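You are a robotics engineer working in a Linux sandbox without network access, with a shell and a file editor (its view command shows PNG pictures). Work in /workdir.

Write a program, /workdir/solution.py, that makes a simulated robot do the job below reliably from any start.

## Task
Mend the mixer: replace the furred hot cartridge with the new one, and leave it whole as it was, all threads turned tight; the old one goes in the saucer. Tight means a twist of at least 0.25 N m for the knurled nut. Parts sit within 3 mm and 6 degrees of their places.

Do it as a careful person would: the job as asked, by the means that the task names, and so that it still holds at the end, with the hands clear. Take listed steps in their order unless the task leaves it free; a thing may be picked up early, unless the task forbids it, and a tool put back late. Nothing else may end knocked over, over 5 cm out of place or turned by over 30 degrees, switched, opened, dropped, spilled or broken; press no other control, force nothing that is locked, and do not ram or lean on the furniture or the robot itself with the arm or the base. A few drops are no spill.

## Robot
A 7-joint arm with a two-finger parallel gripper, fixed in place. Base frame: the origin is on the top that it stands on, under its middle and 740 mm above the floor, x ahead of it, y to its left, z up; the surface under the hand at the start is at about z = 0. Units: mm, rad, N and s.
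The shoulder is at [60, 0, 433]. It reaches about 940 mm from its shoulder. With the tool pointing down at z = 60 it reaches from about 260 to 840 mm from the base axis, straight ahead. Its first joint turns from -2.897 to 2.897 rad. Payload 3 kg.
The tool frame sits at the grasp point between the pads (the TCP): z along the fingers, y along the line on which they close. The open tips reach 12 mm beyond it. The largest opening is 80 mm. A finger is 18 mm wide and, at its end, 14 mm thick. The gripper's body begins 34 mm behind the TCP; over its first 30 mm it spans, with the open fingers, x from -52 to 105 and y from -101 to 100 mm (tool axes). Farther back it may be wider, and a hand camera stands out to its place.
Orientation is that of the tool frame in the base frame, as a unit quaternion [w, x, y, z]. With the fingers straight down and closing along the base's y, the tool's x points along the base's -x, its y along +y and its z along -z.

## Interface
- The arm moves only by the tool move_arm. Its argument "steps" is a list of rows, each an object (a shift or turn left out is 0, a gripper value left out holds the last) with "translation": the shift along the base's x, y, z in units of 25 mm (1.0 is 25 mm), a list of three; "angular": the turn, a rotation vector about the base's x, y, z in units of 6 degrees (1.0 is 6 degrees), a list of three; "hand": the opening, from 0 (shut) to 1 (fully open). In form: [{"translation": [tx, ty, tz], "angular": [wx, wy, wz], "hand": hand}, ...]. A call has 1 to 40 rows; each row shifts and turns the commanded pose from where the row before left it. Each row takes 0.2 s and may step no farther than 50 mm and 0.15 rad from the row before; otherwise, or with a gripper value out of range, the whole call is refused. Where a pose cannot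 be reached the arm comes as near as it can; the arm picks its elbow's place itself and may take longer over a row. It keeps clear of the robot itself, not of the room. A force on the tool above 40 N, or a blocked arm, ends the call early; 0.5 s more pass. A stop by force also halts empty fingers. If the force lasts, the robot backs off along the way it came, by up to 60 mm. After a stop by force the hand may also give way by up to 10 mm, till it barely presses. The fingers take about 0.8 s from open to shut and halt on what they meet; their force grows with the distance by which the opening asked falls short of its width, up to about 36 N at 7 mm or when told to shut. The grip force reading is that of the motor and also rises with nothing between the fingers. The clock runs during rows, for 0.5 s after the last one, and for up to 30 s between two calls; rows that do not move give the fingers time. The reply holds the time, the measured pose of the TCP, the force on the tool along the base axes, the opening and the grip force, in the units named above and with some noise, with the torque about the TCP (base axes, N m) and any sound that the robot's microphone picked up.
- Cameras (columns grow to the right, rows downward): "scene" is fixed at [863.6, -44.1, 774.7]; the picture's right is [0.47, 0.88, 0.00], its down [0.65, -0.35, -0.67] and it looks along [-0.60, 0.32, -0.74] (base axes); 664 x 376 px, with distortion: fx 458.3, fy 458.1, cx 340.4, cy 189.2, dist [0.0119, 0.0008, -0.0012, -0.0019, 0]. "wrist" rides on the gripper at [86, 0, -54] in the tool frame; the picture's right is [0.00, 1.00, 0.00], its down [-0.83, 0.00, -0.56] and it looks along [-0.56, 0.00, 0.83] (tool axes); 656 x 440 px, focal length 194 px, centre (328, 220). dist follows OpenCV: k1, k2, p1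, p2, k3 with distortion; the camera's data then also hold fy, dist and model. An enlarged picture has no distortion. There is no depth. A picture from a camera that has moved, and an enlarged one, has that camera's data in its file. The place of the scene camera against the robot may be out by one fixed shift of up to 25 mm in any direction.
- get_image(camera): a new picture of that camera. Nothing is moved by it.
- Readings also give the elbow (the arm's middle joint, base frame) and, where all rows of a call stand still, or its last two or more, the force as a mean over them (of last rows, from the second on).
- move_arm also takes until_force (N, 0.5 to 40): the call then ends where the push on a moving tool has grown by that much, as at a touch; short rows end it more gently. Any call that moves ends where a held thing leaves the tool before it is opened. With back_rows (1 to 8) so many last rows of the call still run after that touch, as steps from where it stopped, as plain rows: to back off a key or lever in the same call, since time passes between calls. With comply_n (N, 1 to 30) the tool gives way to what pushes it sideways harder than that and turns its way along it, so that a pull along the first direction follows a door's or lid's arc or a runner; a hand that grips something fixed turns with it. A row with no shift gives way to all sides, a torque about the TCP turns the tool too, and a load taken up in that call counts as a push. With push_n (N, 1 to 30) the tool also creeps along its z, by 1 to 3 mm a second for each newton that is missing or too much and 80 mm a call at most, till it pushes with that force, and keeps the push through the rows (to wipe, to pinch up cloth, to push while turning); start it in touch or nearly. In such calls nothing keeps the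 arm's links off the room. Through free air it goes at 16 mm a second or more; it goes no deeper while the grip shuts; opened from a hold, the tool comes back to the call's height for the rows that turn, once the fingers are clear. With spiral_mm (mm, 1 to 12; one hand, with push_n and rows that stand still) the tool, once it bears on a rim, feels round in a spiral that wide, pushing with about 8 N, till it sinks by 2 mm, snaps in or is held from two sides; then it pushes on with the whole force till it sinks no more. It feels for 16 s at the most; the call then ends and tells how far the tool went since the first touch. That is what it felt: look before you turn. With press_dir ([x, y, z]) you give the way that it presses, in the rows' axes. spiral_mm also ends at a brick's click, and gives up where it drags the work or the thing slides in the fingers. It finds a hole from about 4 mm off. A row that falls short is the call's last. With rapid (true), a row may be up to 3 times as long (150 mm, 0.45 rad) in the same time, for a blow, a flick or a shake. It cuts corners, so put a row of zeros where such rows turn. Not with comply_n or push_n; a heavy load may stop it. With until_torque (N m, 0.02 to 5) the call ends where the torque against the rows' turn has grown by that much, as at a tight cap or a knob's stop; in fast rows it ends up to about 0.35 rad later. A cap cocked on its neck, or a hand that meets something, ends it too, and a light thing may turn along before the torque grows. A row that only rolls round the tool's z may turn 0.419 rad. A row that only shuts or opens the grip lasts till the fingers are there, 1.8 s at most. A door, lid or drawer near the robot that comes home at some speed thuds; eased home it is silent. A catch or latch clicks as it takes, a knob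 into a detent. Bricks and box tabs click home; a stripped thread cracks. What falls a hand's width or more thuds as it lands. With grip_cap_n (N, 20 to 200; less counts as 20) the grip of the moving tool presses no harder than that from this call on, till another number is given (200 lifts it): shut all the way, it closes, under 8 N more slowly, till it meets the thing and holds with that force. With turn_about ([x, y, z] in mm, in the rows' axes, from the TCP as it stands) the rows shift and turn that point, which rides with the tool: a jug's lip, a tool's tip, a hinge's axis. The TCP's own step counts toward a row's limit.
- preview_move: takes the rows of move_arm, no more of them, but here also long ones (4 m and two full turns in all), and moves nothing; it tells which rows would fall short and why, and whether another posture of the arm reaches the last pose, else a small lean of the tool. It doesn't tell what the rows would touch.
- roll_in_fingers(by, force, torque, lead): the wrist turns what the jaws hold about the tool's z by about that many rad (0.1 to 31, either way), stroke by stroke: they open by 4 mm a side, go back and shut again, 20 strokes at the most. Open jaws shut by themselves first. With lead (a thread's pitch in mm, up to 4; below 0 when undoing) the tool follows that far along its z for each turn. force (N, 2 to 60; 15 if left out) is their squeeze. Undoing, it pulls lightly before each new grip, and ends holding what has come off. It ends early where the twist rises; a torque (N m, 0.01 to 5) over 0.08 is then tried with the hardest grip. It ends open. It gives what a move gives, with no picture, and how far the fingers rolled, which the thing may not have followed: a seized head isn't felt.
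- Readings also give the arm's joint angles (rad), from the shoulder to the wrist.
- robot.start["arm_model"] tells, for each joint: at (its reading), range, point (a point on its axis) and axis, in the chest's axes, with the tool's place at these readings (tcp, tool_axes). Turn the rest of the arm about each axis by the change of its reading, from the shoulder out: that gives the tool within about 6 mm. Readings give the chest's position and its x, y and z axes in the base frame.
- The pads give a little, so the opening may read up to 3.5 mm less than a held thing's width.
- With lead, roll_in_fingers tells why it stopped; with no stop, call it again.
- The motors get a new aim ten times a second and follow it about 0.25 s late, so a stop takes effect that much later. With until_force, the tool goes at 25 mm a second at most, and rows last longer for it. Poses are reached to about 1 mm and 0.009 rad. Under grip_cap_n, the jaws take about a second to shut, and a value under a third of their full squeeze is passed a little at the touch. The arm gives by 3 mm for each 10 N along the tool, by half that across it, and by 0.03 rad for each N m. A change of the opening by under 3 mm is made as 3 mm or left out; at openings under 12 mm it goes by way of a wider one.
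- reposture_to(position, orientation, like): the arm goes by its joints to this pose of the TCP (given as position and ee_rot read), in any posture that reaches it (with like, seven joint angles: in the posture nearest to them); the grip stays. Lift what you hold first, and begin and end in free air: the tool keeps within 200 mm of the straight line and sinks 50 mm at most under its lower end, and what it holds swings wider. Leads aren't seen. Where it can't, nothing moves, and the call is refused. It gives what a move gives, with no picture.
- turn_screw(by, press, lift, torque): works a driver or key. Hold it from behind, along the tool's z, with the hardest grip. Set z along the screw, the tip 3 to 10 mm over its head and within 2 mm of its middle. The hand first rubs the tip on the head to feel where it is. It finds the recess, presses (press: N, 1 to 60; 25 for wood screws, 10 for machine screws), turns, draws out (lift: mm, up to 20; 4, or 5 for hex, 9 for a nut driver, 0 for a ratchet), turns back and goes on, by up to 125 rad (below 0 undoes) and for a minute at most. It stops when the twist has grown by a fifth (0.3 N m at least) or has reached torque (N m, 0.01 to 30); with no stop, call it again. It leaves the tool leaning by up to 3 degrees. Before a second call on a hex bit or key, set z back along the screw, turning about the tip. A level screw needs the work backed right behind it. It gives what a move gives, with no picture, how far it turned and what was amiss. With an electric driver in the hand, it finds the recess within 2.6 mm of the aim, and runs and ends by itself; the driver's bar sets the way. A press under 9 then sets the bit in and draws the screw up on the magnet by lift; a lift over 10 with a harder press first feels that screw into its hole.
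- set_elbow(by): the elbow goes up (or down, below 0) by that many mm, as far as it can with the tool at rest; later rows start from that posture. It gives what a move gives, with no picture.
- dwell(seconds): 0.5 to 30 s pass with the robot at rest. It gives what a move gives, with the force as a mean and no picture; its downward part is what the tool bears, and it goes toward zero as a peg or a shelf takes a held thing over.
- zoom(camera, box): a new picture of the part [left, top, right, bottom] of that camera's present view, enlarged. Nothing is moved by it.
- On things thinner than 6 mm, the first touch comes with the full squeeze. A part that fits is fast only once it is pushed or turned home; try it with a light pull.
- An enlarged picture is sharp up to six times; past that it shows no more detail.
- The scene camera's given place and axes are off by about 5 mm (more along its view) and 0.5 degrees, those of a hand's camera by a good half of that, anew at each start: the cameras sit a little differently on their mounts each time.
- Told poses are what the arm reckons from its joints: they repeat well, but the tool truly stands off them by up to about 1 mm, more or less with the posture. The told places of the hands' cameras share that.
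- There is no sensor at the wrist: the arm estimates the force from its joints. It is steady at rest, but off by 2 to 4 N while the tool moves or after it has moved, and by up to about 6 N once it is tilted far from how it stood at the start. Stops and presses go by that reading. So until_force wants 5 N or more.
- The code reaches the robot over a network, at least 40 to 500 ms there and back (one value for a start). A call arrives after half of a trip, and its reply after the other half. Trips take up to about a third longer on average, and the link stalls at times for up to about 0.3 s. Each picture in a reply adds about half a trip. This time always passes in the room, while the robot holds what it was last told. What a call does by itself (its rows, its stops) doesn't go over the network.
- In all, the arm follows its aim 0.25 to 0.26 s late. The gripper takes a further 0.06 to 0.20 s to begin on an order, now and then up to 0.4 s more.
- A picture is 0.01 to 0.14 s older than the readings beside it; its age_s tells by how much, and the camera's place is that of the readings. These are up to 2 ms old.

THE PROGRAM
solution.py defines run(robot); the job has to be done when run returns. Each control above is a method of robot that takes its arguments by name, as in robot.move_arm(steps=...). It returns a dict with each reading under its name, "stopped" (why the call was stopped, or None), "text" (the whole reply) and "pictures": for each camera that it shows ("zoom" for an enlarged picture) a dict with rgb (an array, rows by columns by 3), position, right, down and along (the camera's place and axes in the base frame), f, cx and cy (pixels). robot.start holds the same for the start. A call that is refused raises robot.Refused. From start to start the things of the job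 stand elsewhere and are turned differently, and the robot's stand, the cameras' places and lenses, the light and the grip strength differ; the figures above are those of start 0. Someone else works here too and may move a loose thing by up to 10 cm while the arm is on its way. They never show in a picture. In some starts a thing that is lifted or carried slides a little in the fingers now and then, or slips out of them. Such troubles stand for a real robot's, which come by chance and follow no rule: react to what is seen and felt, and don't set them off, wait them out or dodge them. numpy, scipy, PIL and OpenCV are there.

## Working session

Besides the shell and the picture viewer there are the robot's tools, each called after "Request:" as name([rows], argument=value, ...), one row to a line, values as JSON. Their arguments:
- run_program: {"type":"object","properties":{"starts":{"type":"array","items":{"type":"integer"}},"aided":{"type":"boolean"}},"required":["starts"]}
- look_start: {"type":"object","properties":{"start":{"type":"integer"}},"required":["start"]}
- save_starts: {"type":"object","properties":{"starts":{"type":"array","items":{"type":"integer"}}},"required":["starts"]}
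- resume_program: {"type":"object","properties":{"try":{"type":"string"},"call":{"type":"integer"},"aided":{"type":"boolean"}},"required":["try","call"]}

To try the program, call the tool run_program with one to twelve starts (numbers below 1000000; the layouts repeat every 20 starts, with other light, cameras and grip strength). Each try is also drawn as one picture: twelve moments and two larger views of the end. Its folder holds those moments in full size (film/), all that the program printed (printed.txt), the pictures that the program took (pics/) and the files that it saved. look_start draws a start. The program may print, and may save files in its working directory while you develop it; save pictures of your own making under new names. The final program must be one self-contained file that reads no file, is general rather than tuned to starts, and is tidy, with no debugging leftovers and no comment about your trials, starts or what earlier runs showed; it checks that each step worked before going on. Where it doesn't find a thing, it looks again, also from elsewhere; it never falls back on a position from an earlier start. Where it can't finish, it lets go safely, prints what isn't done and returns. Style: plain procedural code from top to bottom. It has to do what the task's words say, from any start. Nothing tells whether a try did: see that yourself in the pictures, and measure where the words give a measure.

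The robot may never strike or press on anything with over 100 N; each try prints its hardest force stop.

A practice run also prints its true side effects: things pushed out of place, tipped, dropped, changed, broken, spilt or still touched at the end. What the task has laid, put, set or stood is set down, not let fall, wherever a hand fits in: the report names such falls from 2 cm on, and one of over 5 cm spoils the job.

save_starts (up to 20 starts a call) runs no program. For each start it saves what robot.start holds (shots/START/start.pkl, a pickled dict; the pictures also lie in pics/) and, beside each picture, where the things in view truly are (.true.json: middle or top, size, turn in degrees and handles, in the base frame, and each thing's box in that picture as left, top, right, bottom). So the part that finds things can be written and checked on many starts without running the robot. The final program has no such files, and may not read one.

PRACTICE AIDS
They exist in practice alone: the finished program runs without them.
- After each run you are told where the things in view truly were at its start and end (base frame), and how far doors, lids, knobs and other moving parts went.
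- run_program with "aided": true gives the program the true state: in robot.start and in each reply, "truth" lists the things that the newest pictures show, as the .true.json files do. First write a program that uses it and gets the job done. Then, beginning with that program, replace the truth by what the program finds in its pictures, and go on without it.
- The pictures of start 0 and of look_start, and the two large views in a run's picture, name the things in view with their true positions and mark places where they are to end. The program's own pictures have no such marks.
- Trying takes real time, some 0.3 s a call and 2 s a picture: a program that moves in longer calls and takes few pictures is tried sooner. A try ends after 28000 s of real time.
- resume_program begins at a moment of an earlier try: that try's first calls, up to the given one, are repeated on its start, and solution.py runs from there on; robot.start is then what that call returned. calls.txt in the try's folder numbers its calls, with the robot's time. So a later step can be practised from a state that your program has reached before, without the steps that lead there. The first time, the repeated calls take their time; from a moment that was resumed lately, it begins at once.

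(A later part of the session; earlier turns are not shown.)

Request:
resume_program(try="runs/028_start31", call=348, aided=true)

```text
start 31: the program ran to its end; ended at 1041 s after 154 calls; force stops 0; side effects: none; picture: runs/034_start31/film.png
truly, at the start (base frame, mm): spare mixer tap middle [540.0, -122.0, 124.0], turned -51.0 degrees; new cartridge middle [313.0, 16.0, 34.0], turned -50.0 degrees; chrome shroud middle [475.0, -78.0, 79.0], turned -51.0 degrees; cross head middle [475.0, -78.0, 112.0], turned -51.0 degrees; chrome shroud middle [569.0, -195.0, 79.0], turned -51.0 degrees; cross head middle [569.0, -195.0, 112.0], turned -51.0 degrees; hot index button middle [475.0, -78.0, 129.0], turned -51.0 degrees; cold index button middle [569.0, -195.0, 129.0], turned -51.0 degrees; mixer scrap top [738.0, -261.0, 5.0], turned -53.0 degrees; mixer tap leaflet middle [649.0, 95.0, 133.0], turned -49.0 degrees; blue parts tray middle [296.0, 67.0, 5.0], turned -50.0 degrees
truly, at the end (base frame, mm): spare mixer tap middle [538.0, -122.0, 124.0], turned -50.0 degrees; chrome shroud middle [471.0, -81.0, 79.0], turned -57.0 degrees; cross head middle [471.0, -80.0, 112.0], turned -48.0 degrees; chrome shroud middle [568.0, -195.0, 79.0], turned -50.0 degrees; cross head middle [568.0, -195.0, 112.0], turned -50.0 degrees; hot index button middle [472.0, -80.0, 129.0], turned -50.0 degrees; cold index button middle [568.0, -195.0, 129.0], turned -50.0 degrees; furred hot cartridge middle [740.0, -262.0, 35.0], turned -21.0 degrees; mixer scrap top [738.0, -261.0, 5.0], turned -53.0 degrees; mixer tap leaflet middle [649.0, 95.0, 133.0], turned -49.0 degrees; blue parts tray middle [296.0, 67.0, 5.0], turned -50.0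 degrees; saucer middle [738.0, -261.0, 12.0], turned -53.0 degrees
SLIP cross head [ 370. -130.   69.] call 0
SEARCH cross head [ 323.1 -210.    24. ] yaw 38 up -1.0 true [324.0, -210.0, 12.0] yaw -53.0 tilt 180
False
SEARCH cross head [ 323.3 -209.9   24. ] yaw 36 up -1.0 true [324.0, -210.0, 12.0] yaw -53.0 tilt 180
RIGHTED cross head
SEARCH cross head [ 383.8 -398.9   28.6] yaw -51 up 0.0 true [377.0, -389.0, 29.0] yaw 39.0 tilt 90
RIGHTED cross head
SEARCH cross head [ 399.1 -416.6    0. ] yaw 37 up 1.0 true [400.0, -416.0, 12.0] yaw 39.0 tilt 0
```

```bash
cd /workdir && cat build.sh && ./build.sh && wc -l solution.py final.py src/*.py
```

```text
#!/bin/sh
cd /workdir; cat src/a_head.py src/b_motion.py src/c_vision.py src/d_survey.py src/e_steps.py > final.py
if [ "$1" = final ]; then cp final.py solution.py; else cat final.py src/dev.py > solution.py; fi
python -m py_compile solution.py && wc -l final.py
1318 final.py
  1403 solution.py
  1318 final.py
   156 src/a_head.py
   256 src/aided_main.py
    38 src/aided_vision.py
   229 src/b_motion.py
   188 src/c_vision.py
   269 src/d_survey.py
    85 src/dev.py
   476 src/e_steps.py
  4418 total
```

```bash
cd /workdir && cat src/a_head.py src/b_motion.py
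```

```text
"""Replace the hot cartridge of the mixer tap. Units: mm, degrees, N."""
from types import SimpleNamespace

import cv2
import numpy as np
from scipy.optimize import least_squares
from scipy.spatial.transform import Rotation

UP = np.array([0.0, 0.0, 1.0])
SHOULDER = np.array([60.0, 0.0])
STAND = (np.array([-195, -140]), np.array([153, 207]))
STAND_TOP = 100
POLE = np.array([-165.0, 160.0])
FOREARM_LEAN = 30
WRIST_SWAY = 35
HOVER = 38
MAP_CELL = 5
MAP_HALF = 1000

# The mixer, measured from the foot of its hot valve: x toward the cold valve, y along the spout.
BOARD = (np.array([-45, -55]), np.array([195, 55]))
BOARD_TOP = 35
DECK = (np.array([-20, -20]), np.array([170, 20]))
LABEL_SIZE = (49.3, 18.0)
MARKS = (("red", (0, -41, 35)), ("red", (0, 0, 134)), ("blue", (150, -41, 35)), ("blue", (150, 0, 134)))
SOCKET_TOP = 80
STEM_TOP = 122
NUT_PITCH = 1.45

TRAY_FLOOR = 4
SAUCER_FLOOR = 5


def ring(radius, height, count=24):
    angles = np.linspace(0, 2 * np.pi, count, endpoint=False)
    return np.c_[radius * np.cos(angles), radius * np.sin(angles), np.full(count, height)]


def lathe(*profile):
    """Points on a convex body, from the radii and heights of its profile."""
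    return np.vstack([ring(radius, height, 60) for radius, height in profile])


ARM = [lathe((3.4, 12), (3.6, 20)), lathe((3.6, 20), (5.4, 25), (5.4, 28.5))]
ARMS = [Rotation.from_euler("yz", (90, turn), degrees=True).apply(piece) + 14.8 * UP for piece in ARM for turn in (0, 90, 180, 270)]
ARM_BACKS = np.vstack([ring(distance, 18, 4) for distance in (17, 20, 23, 26)])
CARTRIDGE = dict(radius=12, height=60, seat=62, waist=46, width=9, face=ring(9, 27), rims=[(12, 27, 1), (3.7, 60, 1), (11, 0, -1)],
                 pieces=[lathe((11, 0), (12, 1.5), (12, 27)), lathe((4.4, 27), (4.4, 58.5), (3.7, 60))])

# seat: height of the foot when fitted; grip: TCP above the foot; waist: where it is taken when askew;
# width: between the pads; pieces: the bodies that give the outline; rims: radius, height and facing of
# the circles on its ends; face: points that have its colour when it is upright.
BUTTON = SimpleNamespace(name="index button", radius=9.5, height=13, seat=123, grip=14.8, waist=6, width=19, colour="red",
                         pieces=[lathe((4.2, 0), (9.4, 1.2), (9.4, 10.7), (6.9, 13))], rims=[(6.9, 13, 1), (4.2, 1, -1)], face=ring(6, 13))
HEAD = SimpleNamespace(name="cross head", radius=29, height=24, seat=100, grip=13.5, waist=14.8, width=58, colour="pale",
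                       pieces=[lathe((12.2, 0), (12.2, 24)), *ARMS], rims=[(6.2, 24, 1), (12.2, 24, 1), (6.7, 0, -1), (12.2, 0, -1)],
                       face=np.vstack([ring(9.5, 24, 12), ARM_BACKS]))
SHROUD = SimpleNamespace(name="shroud", radius=25, height=42, seat=58, grip=34, waist=21, width=50, colour="pale",
                         pieces=[lathe((25, 0), (25, 35), (22, 39.5), (10, 42))], rims=[(6, 42, 1), (21.7, 0, -1)], face=ring(13, 42))
NUT = SimpleNamespace(name="knurled nut", radius=20.5, height=24, seat=69, grip=21.5, waist=12, width=41, colour="brass",
                      pieces=[lathe((20.5, 0), (20.5, 21.5), (18.7, 24))], rims=[(6.9, 24, 1), (16.3, 0, -1)], face=ring(14, 24))
OLD = SimpleNamespace(name="old cartridge", grip=54, colour="green", **CARTRIDGE)
NEW = SimpleNamespace(name="new cartridge", grip=56, colour="brass", **CARTRIDGE)
SAUCER = SimpleNamespace(name="saucer", radius=70, height=24, colour="red", pieces=[], rims=[(70, 23, 1)], face=ring(55, 12))


class Trouble(Exception):
    """A step that could not be done."""


# ---------------------------------------------------------------- geometry

def spin(yaw):
    return Rotation.from_euler("z", yaw, degrees=True).as_matrix()


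def unit(vector):
    return vector / (np.linalg.norm(vector, axis=-1, keepdims=True) + 1e-9)


def azimuth(point):
    return np.degrees(np.arctan2(point[1] - SHOULDER[1], point[0] - SHOULDER[0]))


def reach(point):
    return np.linalg.norm(np.asarray(point)[:2] - SHOULDER)


def polar(distance, angle):
    return SHOULDER + distance * spin(angle)[:2, 0]


def wrap(angle, period=360.0):
    return (angle + period / 2) % period - period / 2


def square(half, step):
    """Level shifts that fill a square."""
    ticks = np.arange(-half, half + step / 2, step)
    return np.array([(x, y, 0.0) for y in ticks for x in ticks])


def box_distance(points, low, high):
    outside = np.maximum(low - points, points - high)
    return np.linalg.norm(np.maximum(outside, 0), axis=-1) + np.minimum(outside.max(axis=-1), 0)


def tilted(lean):
    """The turn that makes the downward direction lean this horizontal way, in degrees."""
    return Rotation.from_rotvec([lean[1], -lean[0], 0.0], degrees=True).as_matrix()


def lean_of(direction):
    """The lean that points the fingers in this direction."""
    return unit(direction[:2]) * np.degrees(np.arccos(np.clip(-direction[2], -1, 1)))


def tool_axes(yaw, lean=(0.0, 0.0)):
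    """Fingers down, turned by yaw and leaning."""
    return tilted(lean) @ spin(yaw) @ np.diag([-1.0, 1.0, -1.0])


def pitched(yaw, pitch):
    """The lean that turns the hand about the line on which it closes; above 0 its camera goes up."""
    return -pitch * spin(yaw)[:2, 0]


def on_mixer(job, point):
    return np.array([*job.hot, 0.0]) + spin(job.mixer_yaw) @ point


def from_mixer(job, points):
    return (points[..., :2] - job.hot) @ spin(job.mixer_yaw)[:2, :2]


def placed(part, foot, axes):
    """Where a loose part is: the middle of its foot and its axes."""
    return SimpleNamespace(part=part, foot=np.asarray(foot, float), axes=axes)


def middle_of(place):
    return place.foot + place.axes[:, 2] * place.part.height / 2


def overhang(part, axes):
    """How far a part that is turned so reaches below the middle of its foot."""
    return -(np.vstack(part.pieces) @ axes[2]).min()


def resting(part, middle, axes, floor):
    """A part on a floor, with its middle over this place."""
    return placed(part, [*(middle - axes[:, 2] * part.height / 2)[:2], floor + overhang(part, axes)], axes)


def yaw_of(axes):
    return np.degrees(np.arctan2(-axes[0, 1], axes[1, 1]))


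# ---------------------------------------------------------------- moving

def note_reply(job, reply):
    job.reply = reply
    job.tcp = np.array(reply["position"], float)
    job.axes = Rotation.from_quat(np.roll(reply["ee_rot"], -1)).as_matrix()
    job.sounds += [line for line in reply["text"].splitlines() if line.startswith("heard")]
    return reply


def aim_here(job):
    """Take the measured pose as the commanded one, as the robot does after a stop."""
    job.aim, job.aim_axes = job.tcp, job.axes
    facing = azimuth(job.tcp) - np.degrees(job.reply["joint angles"][6])
    job.yaw = facing + wrap(yaw_of(job.axes) - facing)


def unfolded(position):
    """The nearest place outward to which the arm can fold with the fingers down."""
    least = 88 + np.sqrt(max(215 ** 2 - (position[2] - 226) ** 2, 0))
    return np.array([*polar(max(reach(position), least), azimuth(position)), position[2]])


def rows_for(job, poses):
    rows = []
    for (before, before_axes), (position, axes) in zip([(job.aim, job.aim_axes), *poses], poses):
        turn = Rotation.from_matrix(axes @ before_axes.T).as_rotvec(degrees=True)
        rows.append({"translation": ((position - before) / 25).tolist(), "angular": (turn / 6).tolist()})
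    return rows


def between(start, end, step):
    """Poses in a straight line from one (position, axes) to another."""
    shift, turn = end[0] - start[0], Rotation.from_matrix(end[1] @ start[1].T).as_rotvec()
    count = int(max(np.linalg.norm(shift) / step, np.linalg.norm(turn) / 0.14)) + 1
    return [(unfolded(start[0] + shift * share), Rotation.from_rotvec(turn * share).as_matrix() @ start[1])
            for share in np.arange(1, count + 1) / count]


def follow(job, poses, opening=None, rest=0, **limits):
    """Run the tool through (position, axes) poses; returns why it stopped early, or None."""
    rows = rows_for(job, poses) + [{} for _ in range(rest)]
    if poses:
        job.aim, job.aim_axes = poses[-1]
    if opening is not None:
        rows[0]["hand"] = min(opening, 80) / 80
    for first in range(0, len(rows), 40):
        stopped = note_reply(job, job.robot.move_arm(steps=rows[first:first + 40], **limits))["stopped"]
        reached = poses[min(first + 39, len(poses) - 1)][0] if poses else job.tcp
        if not stopped and "out of reach" in job.reply["text"] and np.linalg.norm(job.tcp - reached) > 4:
            stopped = "out of reach"
        if stopped:
            break
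    if stopped or "push_n" in limits:
        aim_here(job)
    elif np.linalg.norm(job.tcp - job.aim) < 2 and abs(job.reply["wrist_force"][2]) < 4:
        job.aim = job.aim + 0.3 * (job.tcp - job.aim)
    return stopped


def move(job, position, yaw=None, lean=(0.0, 0.0), step=25.0, **options):
    """Straight move."""
    job.yaw = job.yaw if yaw is None else yaw
    end = (np.asarray(position, float), tool_axes(job.yaw, lean))
    return follow(job, between((job.aim, job.aim_axes), end, step), **options)


def set_opening(job, opening):
    note_reply(job, job.robot.move_arm(steps=[{"hand": min(opening, 80) / 80}]))


def holds(job, part):
    return part.width - 3.5 < job.reply["opening"] < part.width + 1.5


# ---------------------------------------------------------------- keeping clear

def patch(xs, ys, z):
    return [(x, y, z) for x in xs for y in ys]


def hand_points(position, axes, opening, part=None):
    """Points on the underside of the hand and of what it holds."""
    sides = np.array([-1, 1])
    points = patch((-9, 9), np.outer(sides, opening / 2 + np.array([0, 14])).ravel(), 12)
    points += patch((-11, 11), sides * (opening / 2 + 27), -14)
    points += patch((-30, 0, 30), np.linspace(-101, 101, 11), -34)
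    points += patch((50, 70, 88, 105), (-18, 0, 18), -44)
    points += patch((-52,), (-17, 0, 17), -46)
    points += [*ring(45, -103, 12), *ring(48, -160, 8), *ring(48, -220, 8)]
    if part:
        points += list(ring(part.radius, part.grip, 8))
    return position + np.array(points) @ axes.T


def wrist_points(position, lean=(0.0, 0.0), sway=0):
    """Points on the underside of the wrist: it lies toward the forearm, bulges out to its left and may sway to either side."""
    points = np.array(patch((-135, -105, -75, -45), (-52, -22, 8, 38, 68, 98, 128), 157))
    facing = azimuth(polar(FOREARM_LEAN, azimuth(position)) - lean)
    return position + np.vstack([points @ spin(facing + turn).T for turn in {-sway, 0, sway}]) @ tilted(lean).T


def arm_points(position, yaw, lean, opening, part=None, sway=0):
    return np.vstack([hand_points(position, tool_axes(yaw, lean), opening, part), wrist_points(position, lean, sway)])


def map_value(grid, flat):
    cells = np.clip(np.rint((flat + MAP_HALF) / MAP_CELL).astype(int), 0, len(grid) - 1)
    return grid[cells[..., 1], cells[..., 0]]


def solids(job, points, skip):
    """For the stand, the room, the mixer and each loose thing: how far the points are beside it, and its top."""
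    flat = points[..., :2]
    found = [(box_distance(flat, *STAND), STAND_TOP), (np.linalg.norm(flat - POLE, axis=-1) - 25, 1000)]
    if job.room is not None:
        local = from_mixer(job, points)
        found += [(map_value(job.room, flat), 270),
                  (box_distance(local, *BOARD), BOARD_TOP),
                  (box_distance(local, np.array([0, 0]), np.array([150, 0])) - 27, 60),
                  (np.linalg.norm(local, axis=-1) - 29, job.stack_top),
                  (np.linalg.norm(local - [150, 0], axis=-1) - 29, 136),
                  (box_distance(local, np.array([75, 0]), np.array([75, 92])) - 11, 248)]
    for place in job.places.values():
        if place.part is not skip:
            part, middle = place.part, middle_of(place)
            radius = part.radius if place.axes[2, 2] > 0.9 else np.hypot(part.radius, part.height / 2)
            found.append((np.linalg.norm(flat - middle[:2], axis=-1) - radius, middle[2] + max(part.height / 2, min(radius, middle[2]))))
    return found


def clearance(job, points, skip=None):
    return np.min([np.maximum(beside, points[..., 2] - top) for beside, top in solids(job, points, skip)], axis=0)


def lift_needed(job, bodies, skip):
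    """How far each set of points must rise to pass over all that is in its way."""
    return np.max([np.where(beside < 10, top + 16 - bodies[..., 2], 0) for beside, top in solids(job, bodies, skip)], axis=(0, 2))


def yaws_at(position, wanted, step):
    """The yaws, in steps from the wanted one, that the last joint allows at this place."""
    yaws = wanted + np.arange(-360, 360, step)
    return yaws[np.abs(yaws - azimuth(position) - 40) < 148]


def best_yaw(job, position, opening, wanted, step=5, lean=(0.0, 0.0), skip=None):
    """The yaw near the wanted one that keeps the hand clear at this place, and its clearance."""
    yaws = yaws_at(position, wanted, step)
    bodies = np.array([hand_points(position, tool_axes(yaw, lean), opening) for yaw in yaws])
    gaps = clearance(job, bodies, skip).min(axis=1)
    best = np.argmax(np.minimum(gaps, 15) - 0.03 * np.abs(yaws - wanted) - 0.08 * np.maximum(yaws - azimuth(position) - 108, 0))
    return yaws[best], gaps[best]


def tracks(job, position, yaw, opening, part):
    """Ways to a pose, round the shoulder and as low as is clear; the handiest first."""
    start = job.aim
    swing, stretch = wrap(azimuth(position) - azimuth(start)), reach(position) - reach(start)
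    length = np.hypot(np.radians(swing) * max(reach(start), reach(position)), stretch)
    options = []
    for bulge in (0, -0.3 * length, 0.3 * length):
        for begin, end in ((0, 1), (0, 0.5), (0.5, 1)):
            count = max((length + 3 * abs(bulge)) / 30, abs(yaw - job.yaw) / 7 / (end - begin))
            shares = np.linspace(0, 1, int(count) + 2)
            reaches = reach(start) + shares * stretch + bulge * np.sin(np.pi * shares)
            reaches[1:-1] = np.clip(reaches[1:-1], min(reach(position), reach(start), 330), 760)
            places = [np.array([*polar(distance, azimuth(start) + share * swing), 0.0]) for share, distance in zip(shares, reaches)]
            yaws = np.interp(shares, (begin, end), (job.yaw, yaw))
            turns = [tool_axes(turn) for turn in yaws]
            for sway in (WRIST_SWAY, 0):
                bodies = np.array([arm_points(place, turn, (0, 0), opening, part, sway) for place, turn in zip(places, yaws)])
                needed = np.maximum(lift_needed(job, bodies, part), (35 + part.grip if part else 67) * (length > 30))
                needed = np.r_[start[2], np.maximum(needed[:-1], needed[1:]), position[2]]
                heights = np.minimum(np.maximum.accumulate(needed), np.maximum.accumulate(needed[::-1])[::-1])
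                corners = [(place + z * UP, axes) for place, axes, z in zip(places, turns, np.maximum(heights[:-1], heights[1:]))]
                options.append((heights.max() + 0.5 * heights.mean() + 3 * len(corners) - 6 * sway, [*corners, (position, turns[-1])]))
    return [corners for _, corners in sorted(options, key=lambda option: option[0])]


def in_reach(job, corners):
    corners = [(unfolded(position), axes) for position, axes in corners]
    if len(corners) > 40:
        corners = [corners[index] for index in np.linspace(0, len(corners) - 1, 40).astype(int)]
    return "would fall short" not in job.robot.preview_move(steps=rows_for(job, corners))


def travel(job, position, yaw, opening=None, part=None):
    """Go to a pose clear of all that is known; returns why it stopped early, or None."""
    position = np.asarray(position, float)
    if part is None and abs(job.reply["joint angles"][2]) > 1.2 and np.linalg.norm(position[:2] - job.aim[:2]) > 120:
        unwind(job)
    options = tracks(job, position, yaw, max(job.reply["opening"], opening or 0), part)
    corners = next((corners for corners in options if in_reach(job, corners)), None)
    if corners is None:
        return "out of reach"
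    poses = [pose for start, end in zip([(job.aim, job.aim_axes), *corners], corners) for pose in between(start, end, 33)]
    job.yaw = yaw
    return follow(job, poses, opening)


def raise_elbow(job):
    note_reply(job, job.robot.set_elbow(by=200))
    aim_here(job)


def reposture(job, facing, height):
    """Go by the joints to the arm's plain posture in this direction; False if it finds no way."""
    turn = np.roll(Rotation.from_matrix(tool_axes(facing)).as_quat(), 1)
    try:
        note_reply(job, job.robot.reposture_to(position=[*polar(470, facing).tolist(), height], orientation=turn.tolist(),
                                               like=[float(np.radians(min(facing, 160))), -0.2, 0.0, 2.3, 0.0, 1.0, 0.0]))
    except job.robot.Refused:
        return False
    aim_here(job)
    return True


def unwind(job):
    """High in free air, bring the elbow over the line from the shoulder to the hand."""
    move(job, [*job.aim[:2], max(job.aim[2], 400)])
    if reposture(job, np.clip(azimuth(job.aim), -80, 80), 450) or azimuth(job.aim) < 100:
        return
    # The arm lies behind the pole of its stand: draw it out backward, then fold it past the pole.
    for back in (175, 165, 185):
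        if reposture(job, back, 450) and any(reposture(job, facing, height) for height in (450, 520, 600) for facing in range(80, -1, -10)):
            return
```

```bash
cd /workdir && cat src/c_vision.py src/d_survey.py
```

```text
# ---------------------------------------------------------------- pictures

def prepared(picture, mount):
    """A wrist picture with its colour masks, and with the camera where it truly sits."""
    tones = np.log(cv2.GaussianBlur(picture["rgb"].astype(np.float32), (0, 0), 0.8) + 10)
    warm, yellow = tones[..., 0] - tones[..., 1], tones[..., 1] - tones[..., 2]
    colours = {"red": (warm > 0.3) & (warm - yellow > 0.3),
               "blue": warm + yellow < -0.35,
               "brass": (yellow > 0.56) & (warm > 0) & (warm < 0.6),
               "green": (warm < -0.03) & (yellow > 0.1),
               "pale": (np.abs(warm) < 0.15) & (np.abs(yellow + 0.04) < 0.17) & (tones[..., 1] > 4),
               "wood": (warm > 0.04) & (warm < 0.33) & (yellow > 0.16) & (yellow < 0.5)}
    view = SimpleNamespace(told=picture, tones=tones, colours={name: mask.astype(np.float32) for name, mask in colours.items()})
    return mounted(view, mount)


def mounted(view, mount):
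    told = np.array([view.told["right"], view.told["down"], view.told["along"]]).T
    view.eye = view.told["position"] + told @ mount[:3]
    view.axes = told @ Rotation.from_rotvec(mount[3:], degrees=True).as_matrix()
    return view


def project(view, points):
    local = (points - view.eye) @ view.axes
    return view.told["f"] * local[..., :2] / np.maximum(local[..., 2:], 1e-3) + [view.told["cx"], view.told["cy"]]


def unproject(view, pixel, height):
    ray = view.axes @ [pixel[0] - view.told["cx"], pixel[1] - view.told["cy"], view.told["f"]]
    return view.eye + ray * (height - view.eye[2]) / min(ray[2], -1e-3)


def sample(view, layer, points):
    """A layer of the picture at a two-dimensional array of points."""
    return cv2.remap(layer, (project(view, points) - 0.5).astype(np.float32), None, cv2.INTER_LINEAR,
                     borderMode=cv2.BORDER_REPLICATE if layer.ndim == 3 else cv2.BORDER_CONSTANT)


def look(job):
    return prepared(job.robot.get_image(camera="wrist")["pictures"]["wrist"], job.mount)


def look_at(job, point, half):
    """An enlarged picture of what lies within half of the point."""
    lens = job.lens
    local = (job.axes.T @ (point - job.tcp) - lens.eye) @ lens.axes
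    size = np.array(lens.told["rgb"].shape[1::-1])
    middle = np.clip(project(lens, job.axes.T @ (point - job.tcp)), 0, size)
    span = np.minimum(half * lens.told["f"] / max(local[2], 20) * size / size[1], size / 2)
    middle = np.clip(middle, span, size - span)
    box = [float(edge) for edge in (*(middle - span), *(middle + span))]
    return prepared(job.robot.zoom(camera="wrist", box=box)["pictures"]["zoom"], job.mount)


def blobs(view, colour, height):
    """The middle and the area of each patch of a colour, taken to lie at this height."""
    count, _, stats, middles = cv2.connectedComponentsWithStats(view.colours[colour].astype(np.uint8))
    found = []
    for pixels, middle in zip(stats[1:count, cv2.CC_STAT_AREA], middles[1:] + 0.5):
        here, right, below = (unproject(view, middle + step, height) for step in ((0, 0), (1, 0), (0, 1)))
        if pixels >= 4 and reach(here) < 1100:
            found.append((here, pixels * np.linalg.norm(np.cross(right - here, below - here))))
    return found


# ---------------------------------------------------------------- matching outlines

def outline(part, axes, toward):
    """Points on the edges that a part shows from a direction, each with the way across and along its edge."""
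    side = unit(np.cross(toward, [0.001, 0.002, 1]))
    plane = np.array([side, np.cross(toward, side)]).T
    bodies = [piece @ axes.T for piece in part.pieces]
    hulls = [body[cv2.convexHull((body @ plane).astype(np.float32), returnPoints=False)[:, 0]] for body in bodies]
    rims = [ring(radius, height, 36) @ axes.T for radius, height, facing in part.rims if facing * axes[:, 2] @ toward > 0.2]
    edges = []
    for index, loop in enumerate(hulls + rims):
        closed = np.vstack([loop, loop[0]])
        lengths = np.r_[0, np.cumsum(np.linalg.norm(np.diff(closed @ plane, axis=0), axis=1))]
        marks = np.arange(0, lengths[-1], max(1.2, part.radius / 12))
        points, ahead = (np.array([np.interp(marks + step, lengths, values) for values in closed.T]).T for step in (0, 0.1))
        along = unit((ahead - points) @ plane @ plane.T)
        shown = np.ones(len(points), bool)
        for other in hulls if index < len(hulls) else []:
            if other is not loop:
                inward = unit(np.cross(toward, np.roll(other, -1, axis=0) - other))
                shown &= (points @ inward.T - np.sum(other * inward, axis=1)).min(axis=1) < -0.5
        edges.append(np.array([points, np.cross(along, toward), along])[:, shown])
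    return np.concatenate(edges, axis=1)


def edge_scores(view, edges, places, width):
    """How clearly the edges show, from 0 to 1, with their origin at each of the places."""
    points, across, along = edges
    points = places[:, None] + points

    def contrast(way):
        return np.linalg.norm(sample(view, view.tones, points + width * way) - sample(view, view.tones, points - width * way), axis=-1)
    strength = np.maximum(contrast(across) - contrast(along), 0)
    return np.mean(strength / (strength + 0.15), axis=1)


def best_place(view, edges, start, half, finest=0.15):
    """The place on the level of start, within half of it, at which the edges show best, and how well."""
    step = half / 8
    while True:
        places = start + square(half, step)
        scores = edge_scores(view, edges, places, max(0.8 * step, 1.5 * np.linalg.norm(start - view.eye) / view.told["f"]))
        start = places[np.argmax(scores)]
        if step <= finest:
            return start, scores.max()
        half, step = 1.5 * step, step * 0.375


def match(view, part, foot, axes, half):
    """The foot of a part near the given one, the clearness of its edges and the share of its colour."""
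    middle = foot + axes[:, 2] * part.height / 2
    foot, score = best_place(view, outline(part, axes, unit(view.eye - middle)), foot, half)
    return foot, score, sample(view, view.colours[part.colour], foot + part.face[None] @ axes.T).mean()


def label_edges(yaw):
    edges = []
    for long, short in ((0, 1), (1, 0)):
        along, across = np.eye(3)[long], np.eye(3)[short]
        edges += [(share * LABEL_SIZE[long] * along + sign * LABEL_SIZE[short] / 2 * across, sign * across, along)
                  for share in np.linspace(-0.45, 0.45, 16) for sign in (-1, 1)]
    return (np.array(edges) @ spin(yaw).T).transpose(1, 0, 2)


def match_label(view, middle, yaw, half):
    """The middle and the turn of the HOT label near the given ones, and the clearness of its edges."""
    for turns in ((-6, -3, 0, 3, 6), (-2, -1, 0, 1, 2), (-0.6, -0.3, 0, 0.3, 0.6)):
        fits = [(*best_place(view, label_edges(yaw + turn), middle, half), yaw + turn) for turn in turns]
        middle, score, yaw = max(fits, key=lambda fit: fit[1])
        half = 1.0
    return middle, yaw, score


def best_match(view, part, feet, attitudes, half):
    """The clearest of the given guesses as a place, or None where the part does not show."""
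    fits = [(*match(view, part, foot, axes, half), axes) for foot, axes in zip(feet, attitudes)]
    foot, score, share, axes = max(fits, key=lambda fit: fit[1] + 0.4 * fit[2])
    return placed(part, foot, axes) if score > 0.33 and share > 0.45 else None


def pose_scores(views, part, axes, middles, step):
    """How well a part that is turned so shows in all the views, with its middle at each of the places."""
    feet = middles - axes[:, 2] * part.height / 2
    inside = np.vstack([0.6 * piece[::10] + 0.4 * piece.mean(axis=0) for piece in part.pieces])
    scores = 0
    for view in views:
        sight = view.eye - middles.mean(axis=0)
        scores += edge_scores(view, outline(part, axes, unit(sight)), feet, max(0.8 * step, 1.5 * np.linalg.norm(sight) / view.told["f"]))
        scores += 0.3 * np.minimum(sample(view, view.colours[part.colour], feet[:, None] + inside @ axes.T).mean(axis=1), 0.6)
    return scores / len(views)


def refined(views, part, axes, middle):
    """Shift and turn a part, by ever smaller steps, till it fits the views best: its score and its place."""
    shifts = np.vstack([square(1, 1) + rise * UP for rise in (-1, 0, 1)])
    turns = np.vstack([np.zeros(3), np.eye(3)[:2 + (part is HEAD)], -np.eye(3)[:2 + (part is HEAD)]])
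    for step in (1.5, 1.5, 1.5, 1, 1, 1, 0.6, 0.6, 0.6, 0.3, 0.3):
        attitudes = axes @ Rotation.from_rotvec(3 * step * turns, degrees=True).as_matrix()
        scores = np.array([pose_scores(views, part, attitude, middle + step * shifts, step) for attitude in attitudes])
        turn, shift = np.unravel_index(np.argmax(scores), scores.shape)
        axes, middle = attitudes[turn], middle + step * shifts[shift]
    return scores.max(), placed(part, middle - axes[:, 2] * part.height / 2, axes)


def rough_poses(views, part, guesses):
    """The best score, axes and middle for each guess: a part's axes and the places that its middle may have."""
    fits = []
    for axes, middles in guesses:
        scores = pose_scores(views, part, axes, middles, 2)
        fits.append((scores.max(), axes, middles[np.argmax(scores)]))
    return fits


def best_pose(views, part, guesses):
    """The place of a part, refined from the best few guesses that differ."""
    leaders = []
    for _, axes, middle in sorted(rough_poses(views, part, guesses), key=lambda fit: -fit[0]):
        if len(leaders) < 5 and all(axes[:, 2] @ other[:, 2] < 0.9 for other, _ in leaders):
            leaders.append((axes, middle))
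    return max((refined(views, part, axes, middle) for axes, middle in leaders), key=lambda fit: fit[0])[1]


# ---------------------------------------------------------------- finding things

def overview(job, facing, part=None):
    """A picture of the bench from high up, without the hand."""
    facing = np.clip(facing, -100, 95)
    travel(job, [*polar(370, facing), 480], facing, None if part else 80, part)
    view = look(job)
    for mask in view.colours.values():
        mask[272:] = 0
    return view


def spot_mixer(view):
    """The hot valve's place and the mixer's turn by its red and blue marks, or None."""
    yaws = np.arange(-180, 180, 2)
    turns = np.array([spin(yaw) for yaw in yaws])
    best = (2.1, None)
    for _, anchor in MARKS[2:]:
        for place in [place for place, area in blobs(view, "blue", anchor[2]) if area < 2500]:
            origins = place - turns @ anchor
            scores = sum(sign * sample(view, view.colours[colour], origins[:, None] + (mark + ring(radius, 0, 8)) @ turns.transpose(0, 2, 1)).mean(axis=1)
                         for colour, mark in MARKS for sign, radius in ((1, 5), (-1, 32)))
            if scores.max() > best[0]:
                best = (scores.max(), (origins[np.argmax(scores), :2], yaws[np.argmax(scores)]))
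    return best[1]


def track_mixer(job, half=6):
    """Bring the mixer's place up to date by its HOT label; False if that is not where it was."""
    middle = on_mixer(job, job.label)
    view = look_at(job, middle, 35 + half)
    middle, yaw, score = match_label(view, middle, job.mixer_yaw, half)
    if score < 0.45 or sample(view, view.colours["red"], middle + ring(7.5, 0)[None]).mean() < 0.3:
        return False
    job.mixer_yaw, job.hot = yaw, (middle - spin(yaw) @ job.label)[:2]
    return True


def find_mixer(job, first, part=None):
    for turn in (0, 35, -35, 70, -70, -110):
        found = spot_mixer(overview(job, first + turn, part))
        if found:
            job.hot, job.mixer_yaw = found[0], azimuth(found[0]) + wrap(found[1] - azimuth(found[0]))
            travel(job, [*job.hot, 380], np.clip(job.mixer_yaw, azimuth(job.hot) - 108, azimuth(job.hot) + 108), part=part)
            if track_mixer(job, 16):
                return
    raise Trouble("the mixer is not to be seen")


def map_bench(job, views):
    """Three maps: how far each place is from the end of bare wood, from the tray's rim and from tall things."""
    ticks = np.arange(-MAP_HALF, MAP_HALF + 1, MAP_CELL, dtype=float)
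    grid = np.dstack([*np.meshgrid(ticks, ticks), np.zeros((len(ticks), len(ticks)))])

    def seen(layer):
        return np.any([sample(view, layer(view), grid) > 0.5 for view in views], axis=0)

    def bright(view):
        return view.colours["pale"] * (view.tones[..., 1] > np.median(view.tones[..., 1][view.colours["wood"] > 0]))

    def distances(free):
        return MAP_CELL * cv2.distanceTransform(free.astype(np.uint8), cv2.DIST_L2, 5)
    wood = cv2.morphologyEx(seen(lambda view: view.colours["wood"]).astype(np.uint8), cv2.MORPH_CLOSE, np.ones((3, 3)))
    low = seen(lambda view: view.colours["wood"] + view.colours["blue"] + view.colours["red"])
    tall = seen(bright) & ~low & (box_distance(from_mixer(job, grid), *BOARD) > 40) & (box_distance(grid[..., :2], *STAND) > 40)
    tall = cv2.morphologyEx(tall.astype(np.uint8), cv2.MORPH_OPEN, np.ones((6, 6)))
    tray = cv2.morphologyEx(seen(lambda view: view.colours["blue"]).astype(np.uint8), cv2.MORPH_CLOSE, np.ones((11, 11)))
    tray = cv2.morphologyEx(tray, cv2.MORPH_OPEN, np.ones((15, 15)))
    job.bench, job.tray, job.room = distances(wood), distances(tray), distances(tall == 0) - 10


def spot_saucer(view):
    patches = [(area, place) for place, area in blobs(view, "red", 12) if 4000 < area < 25000]
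    if not patches:
        return None
    foot = max(patches, key=lambda found: found[0])[1] * [1, 1, 0]
    return best_match(view, SAUCER, [foot], [np.eye(3)], 40)


def spot_cartridge(view):
    """The new cartridge: a small patch of brass with the tray or bare wood all round it."""
    best = (0.6, None)
    for place, area in blobs(view, "brass", 30):
        around = place * [1, 1, 0] + ring(50, TRAY_FLOOR)[None]
        score = sample(view, view.colours["blue"] + 0.7 * view.colours["wood"], around).mean()
        if 120 < area < 2000 and reach(place) < 750 and score > best[0]:
            best = (score, placed(NEW, [*place[:2], TRAY_FLOOR], spin(azimuth(place))))
    return best[1]


def survey(job):
    """Find the mixer, the saucer and the new cartridge, and map the bench."""
    move(job, [*job.aim[:2], max(job.aim[2], 400)])
    if azimuth(job.tcp) > 90:
        unwind(job)
    find_mixer(job, azimuth(job.tcp))
    views = []
    for turn in (-40, 0, 40, 80, -80):
        if len(views) < 3 or len(job.places) < 2:
            views.append(overview(job, azimuth(job.hot) + turn))
            for place in (spot_saucer(views[-1]), spot_cartridge(views[-1])):
                if place:
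                    job.places.setdefault(place.part.name, place)
    for part in (SAUCER, NEW):
        if part.name not in job.places:
            raise Trouble(f"the {part.name} is not to be seen")
    map_bench(job, views)


def roll_range(job):
    """How far the hand can turn either way over the hot valve, short of the spout and of its last joint's end."""
    return max(-35, azimuth(job.hot) - 112 - job.mixer_yaw), 42


def calibrate(job):
    """Find how the camera truly sits, from the red button and the HOT label seen at several turns and heights."""
    low, high = roll_range(job)
    rounds = []
    for height, rolls in ((245, (130, 85, 40, 0)), (165, (low, high, 0))):
        go_over_valve(job, height)
        rounds.append([])
        for roll in rolls:
            move(job, job.aim, min(job.mixer_yaw + roll, azimuth(job.hot) + 190))
            rounds[-1].append((look_at(job, np.array([*job.hot, 130]), 24), look_at(job, on_mixer(job, job.label), 42)))
        for half in (12, 6):
            fit_mount(job, rounds, half)


def fit_mount(job, rounds, half):
    """Shift and turn the camera so that each mark is seen at one place throughout a round of pictures."""
    buttons, labels, yaws = [], [], []
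    for shots in rounds:
        fits = [(view, best_match(mounted(view, job.mount), BUTTON, [np.array([*job.hot, BUTTON.seat])], [np.eye(3)], half)) for view, _ in shots]
        buttons.append([(view, project(view, fit.foot + 10 * UP), BUTTON.seat + 10) for view, fit in fits if fit])
        fits = [(view, *match_label(mounted(view, job.mount), on_mixer(job, job.label), job.mixer_yaw, half)) for _, view in shots]
        labels.append([(view, project(view, middle), BOARD_TOP) for view, middle, _, score in fits if score > 0.5])
        yaws += [yaw for _, _, yaw, score in fits if score > 0.5]
    if min(len(sights) for sights in buttons + labels) < 2:
        raise Trouble("the hot valve is not to be seen clearly")

    def spots(mount, sights):
        return np.array([unproject(mounted(view, mount), pixel, height)[:2] for view, pixel, height in sights])

    def misfit(mount):
        found = [spots(mount, sights) for sights in buttons + labels]
        return np.r_[np.concatenate([(group - group.mean(axis=0)).ravel() for group in found]) / 0.2, mount[:3] / 2.5, mount[3:] / 0.25]
    job.mount = least_squares(misfit, job.mount, loss="soft_l1").x
    job.hot, job.mixer_yaw = spots(job.mount, buttons[-1]).mean(axis=0), np.median(yaws)
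    job.label = np.array([*from_mixer(job, spots(job.mount, labels[-1]).mean(axis=0)), BOARD_TOP])


def floor_at(job, point):
    """The height of what a loose part would rest on here."""
    if box_distance(from_mixer(job, point), *BOARD) < 0:
        return BOARD_TOP
    if np.linalg.norm(point[:2] - job.places[SAUCER.name].foot[:2]) < 60:
        return SAUCER_FLOOR
    return TRAY_FLOOR if map_value(job.tray, point[:2]) > 0 else 0


def turned_match(view, part, foot, half):
    """An upright part near this foot; the cross head with its turn."""
    if part is not HEAD:
        return best_match(view, part, [foot], [spin(azimuth(foot))], half)
    yaws = azimuth(foot) + np.arange(-45, 45, 10)
    place = best_match(view, part, [foot] * len(yaws), [spin(yaw) for yaw in yaws], half)
    if place:
        yaws = yaw_of(place.axes) + np.arange(-8, 9, 2)
        place = best_match(view, part, [place.foot] * len(yaws), [spin(yaw) for yaw in yaws], 2)
    return place


def attitudes(part, tilts):
    """A part's axes at these tilts, leaning every way; the cross head with its arms as they can lie."""
    found = []
    for tilt in tilts:
        if tilt % 180 == 0:
            found += [spin(yaw) @ tilted((tilt, 0)) for yaw in range(0, 90, 10 if part is HEAD else 90)]
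        else:
            twists = (0,) if part is not HEAD or tilt == 90 else (45,) if tilt > 45 else (0, 30, 60)
            found += [spin(way) @ tilted((tilt, 0)) @ spin(twist) for way in range(0, 360, 15 if tilt > 45 else 30) for twist in twists]
    return found


def resting_guesses(job, part, near):
    tilts = (0, 50, 90, 180) if part is HEAD else (0, 90) if part in (OLD, NEW) else (0, 90, 180)
    return [(axes, middle_of(resting(part, near, axes, floor_at(job, near))) + square(20, 2)) for axes in attitudes(part, tilts)]


def valve_guesses(job, part):
    feet = np.vstack([np.array([*job.hot, height]) + square(10, 2) for height in np.arange(part.seat, job.stack_top + 6, 3)])
    return [(axes, feet + axes[:, 2] * part.height / 2) for axes in attitudes(part, (0, 12, 24, 36, 90, 180) if part is BUTTON else (0, 12, 24, 36))]


def stands(job, place):
    return place.axes[2, 2] > 0.985 and abs(place.foot[2] - floor_at(job, place.foot)) < 6


def hang_over(job, point, height):
    """A position for the open hand, as near over the point as the arm gets and high enough to turn all round."""
    position = np.array([*polar(np.clip(reach(point), 320, 740), np.clip(azimuth(point), -100, 98)), 0.0])
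    bodies = np.array([arm_points(position, yaw, (0, 0), 80) for yaw in range(0, 360, 20)])
    return position + max(height, lift_needed(job, bodies, None).max()) * UP


def settled(job, place):
    """The place as it must be if the part rests on a floor, upright, on its side or upside down."""
    middle, axis = middle_of(place), place.axes[:, 2]
    floor = floor_at(job, middle)
    for rest in (UP, -UP, unit(axis * [1, 1, 0])):
        if axis @ rest > 0.985 and abs(place.foot[2] - overhang(place.part, place.axes) - floor) < 5:
            return resting(place.part, middle, Rotation.from_rotvec(np.cross(axis, rest)).as_matrix() @ place.axes, floor)
    return place


def inspect(job, part, point, guesses):
    """Look at a point from four sides: how clearly the part shows there in three of the views, and how it lies."""
    over = hang_over(job, point, point[2] + 90)
    aside = 0.65 * (over[2] - point[2]) - 50
    views = []
    for yaw in azimuth(over) + np.array([175, 85, -5, -95]):
        travel(job, hang_over(job, point - aside * spin(yaw)[:, 0], over[2]), yaw, 80)
        views.append(look_at(job, point, 30 + max(part.radius, part.height / 2)))
    place = best_pose(views, part, guesses)
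    scores = sorted(pose_scores([view], part, place.axes, middle_of(place)[None], 0)[0] for view in views)
    return np.mean(scores[1:]), settled(job, place)


def suspects(job, view, part):
    """The places in a picture at which the part may lie, the likeliest first."""
    found = []
    for high, area in sorted(blobs(view, part.colour, BOARD_TOP + 12), key=lambda blob: -blob[1]):
        point = high if floor_at(job, high) == BOARD_TOP else unproject(view, project(view, high), 12)
        on_bench = sample(view, view.colours["wood"] + view.colours["blue"] + view.colours["red"], point + ring(part.radius + 15, 0)[None]).mean() > 0.3
        taken = [other for _, other in found] + [middle_of(place) for place in job.places.values() if place.part is not SAUCER]
        if 15 < area < 5000 and on_bench and all(np.linalg.norm(point[:2] - other[:2]) > 22 for other in taken):
            score, _, middle = max(rough_poses([view], part, resting_guesses(job, part, point)), key=lambda fit: fit[0])
            found.append((score, middle))
    return [middle for score, middle in sorted(found, key=lambda fit: -fit[0]) if score > 0.35 and box_distance(from_mixer(job, middle), *DECK) > 5]


def sightings(job, part, near):
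    """Inspect one likely place after the other, ever farther from this one."""
    if np.linalg.norm(near[:2] - job.hot) < 60:
        yield inspect(job, part, np.array([*job.hot, job.stack_top]), valve_guesses(job, part))
    tried = []
    for shift in ((0, 0), (-40, 130), (-40, -130), (150, 0), (-150, 0), (0, 330), (0, -330), (330, 150), (330, -150)):
        target = np.array([*near[:2], 0.0]) + spin(azimuth(near)) @ [*shift, 0]
        position = hang_over(job, target, 300)
        travel(job, position, azimuth(position), 80)
        for point in suspects(job, look_at(job, target, 170), part)[:2]:
            if all(np.linalg.norm(point - other) > 12 for other in tried):
                tried.append(point)
                yield inspect(job, part, point, resting_guesses(job, part, point))


def search(job, part, near):
    """Find a part that has been moved or has fallen, and note how it lies."""
    job.places.pop(part.name, None)
    best = (0.5, None)
    for sighting in sightings(job, part, near):
        best = max(best, sighting, key=lambda seen: seen[0])
        if best[0] > 0.62:
            break
    if best[1] is None:
        raise Trouble(f"the {part.name} is lost")
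    job.places[part.name] = best[1]
```

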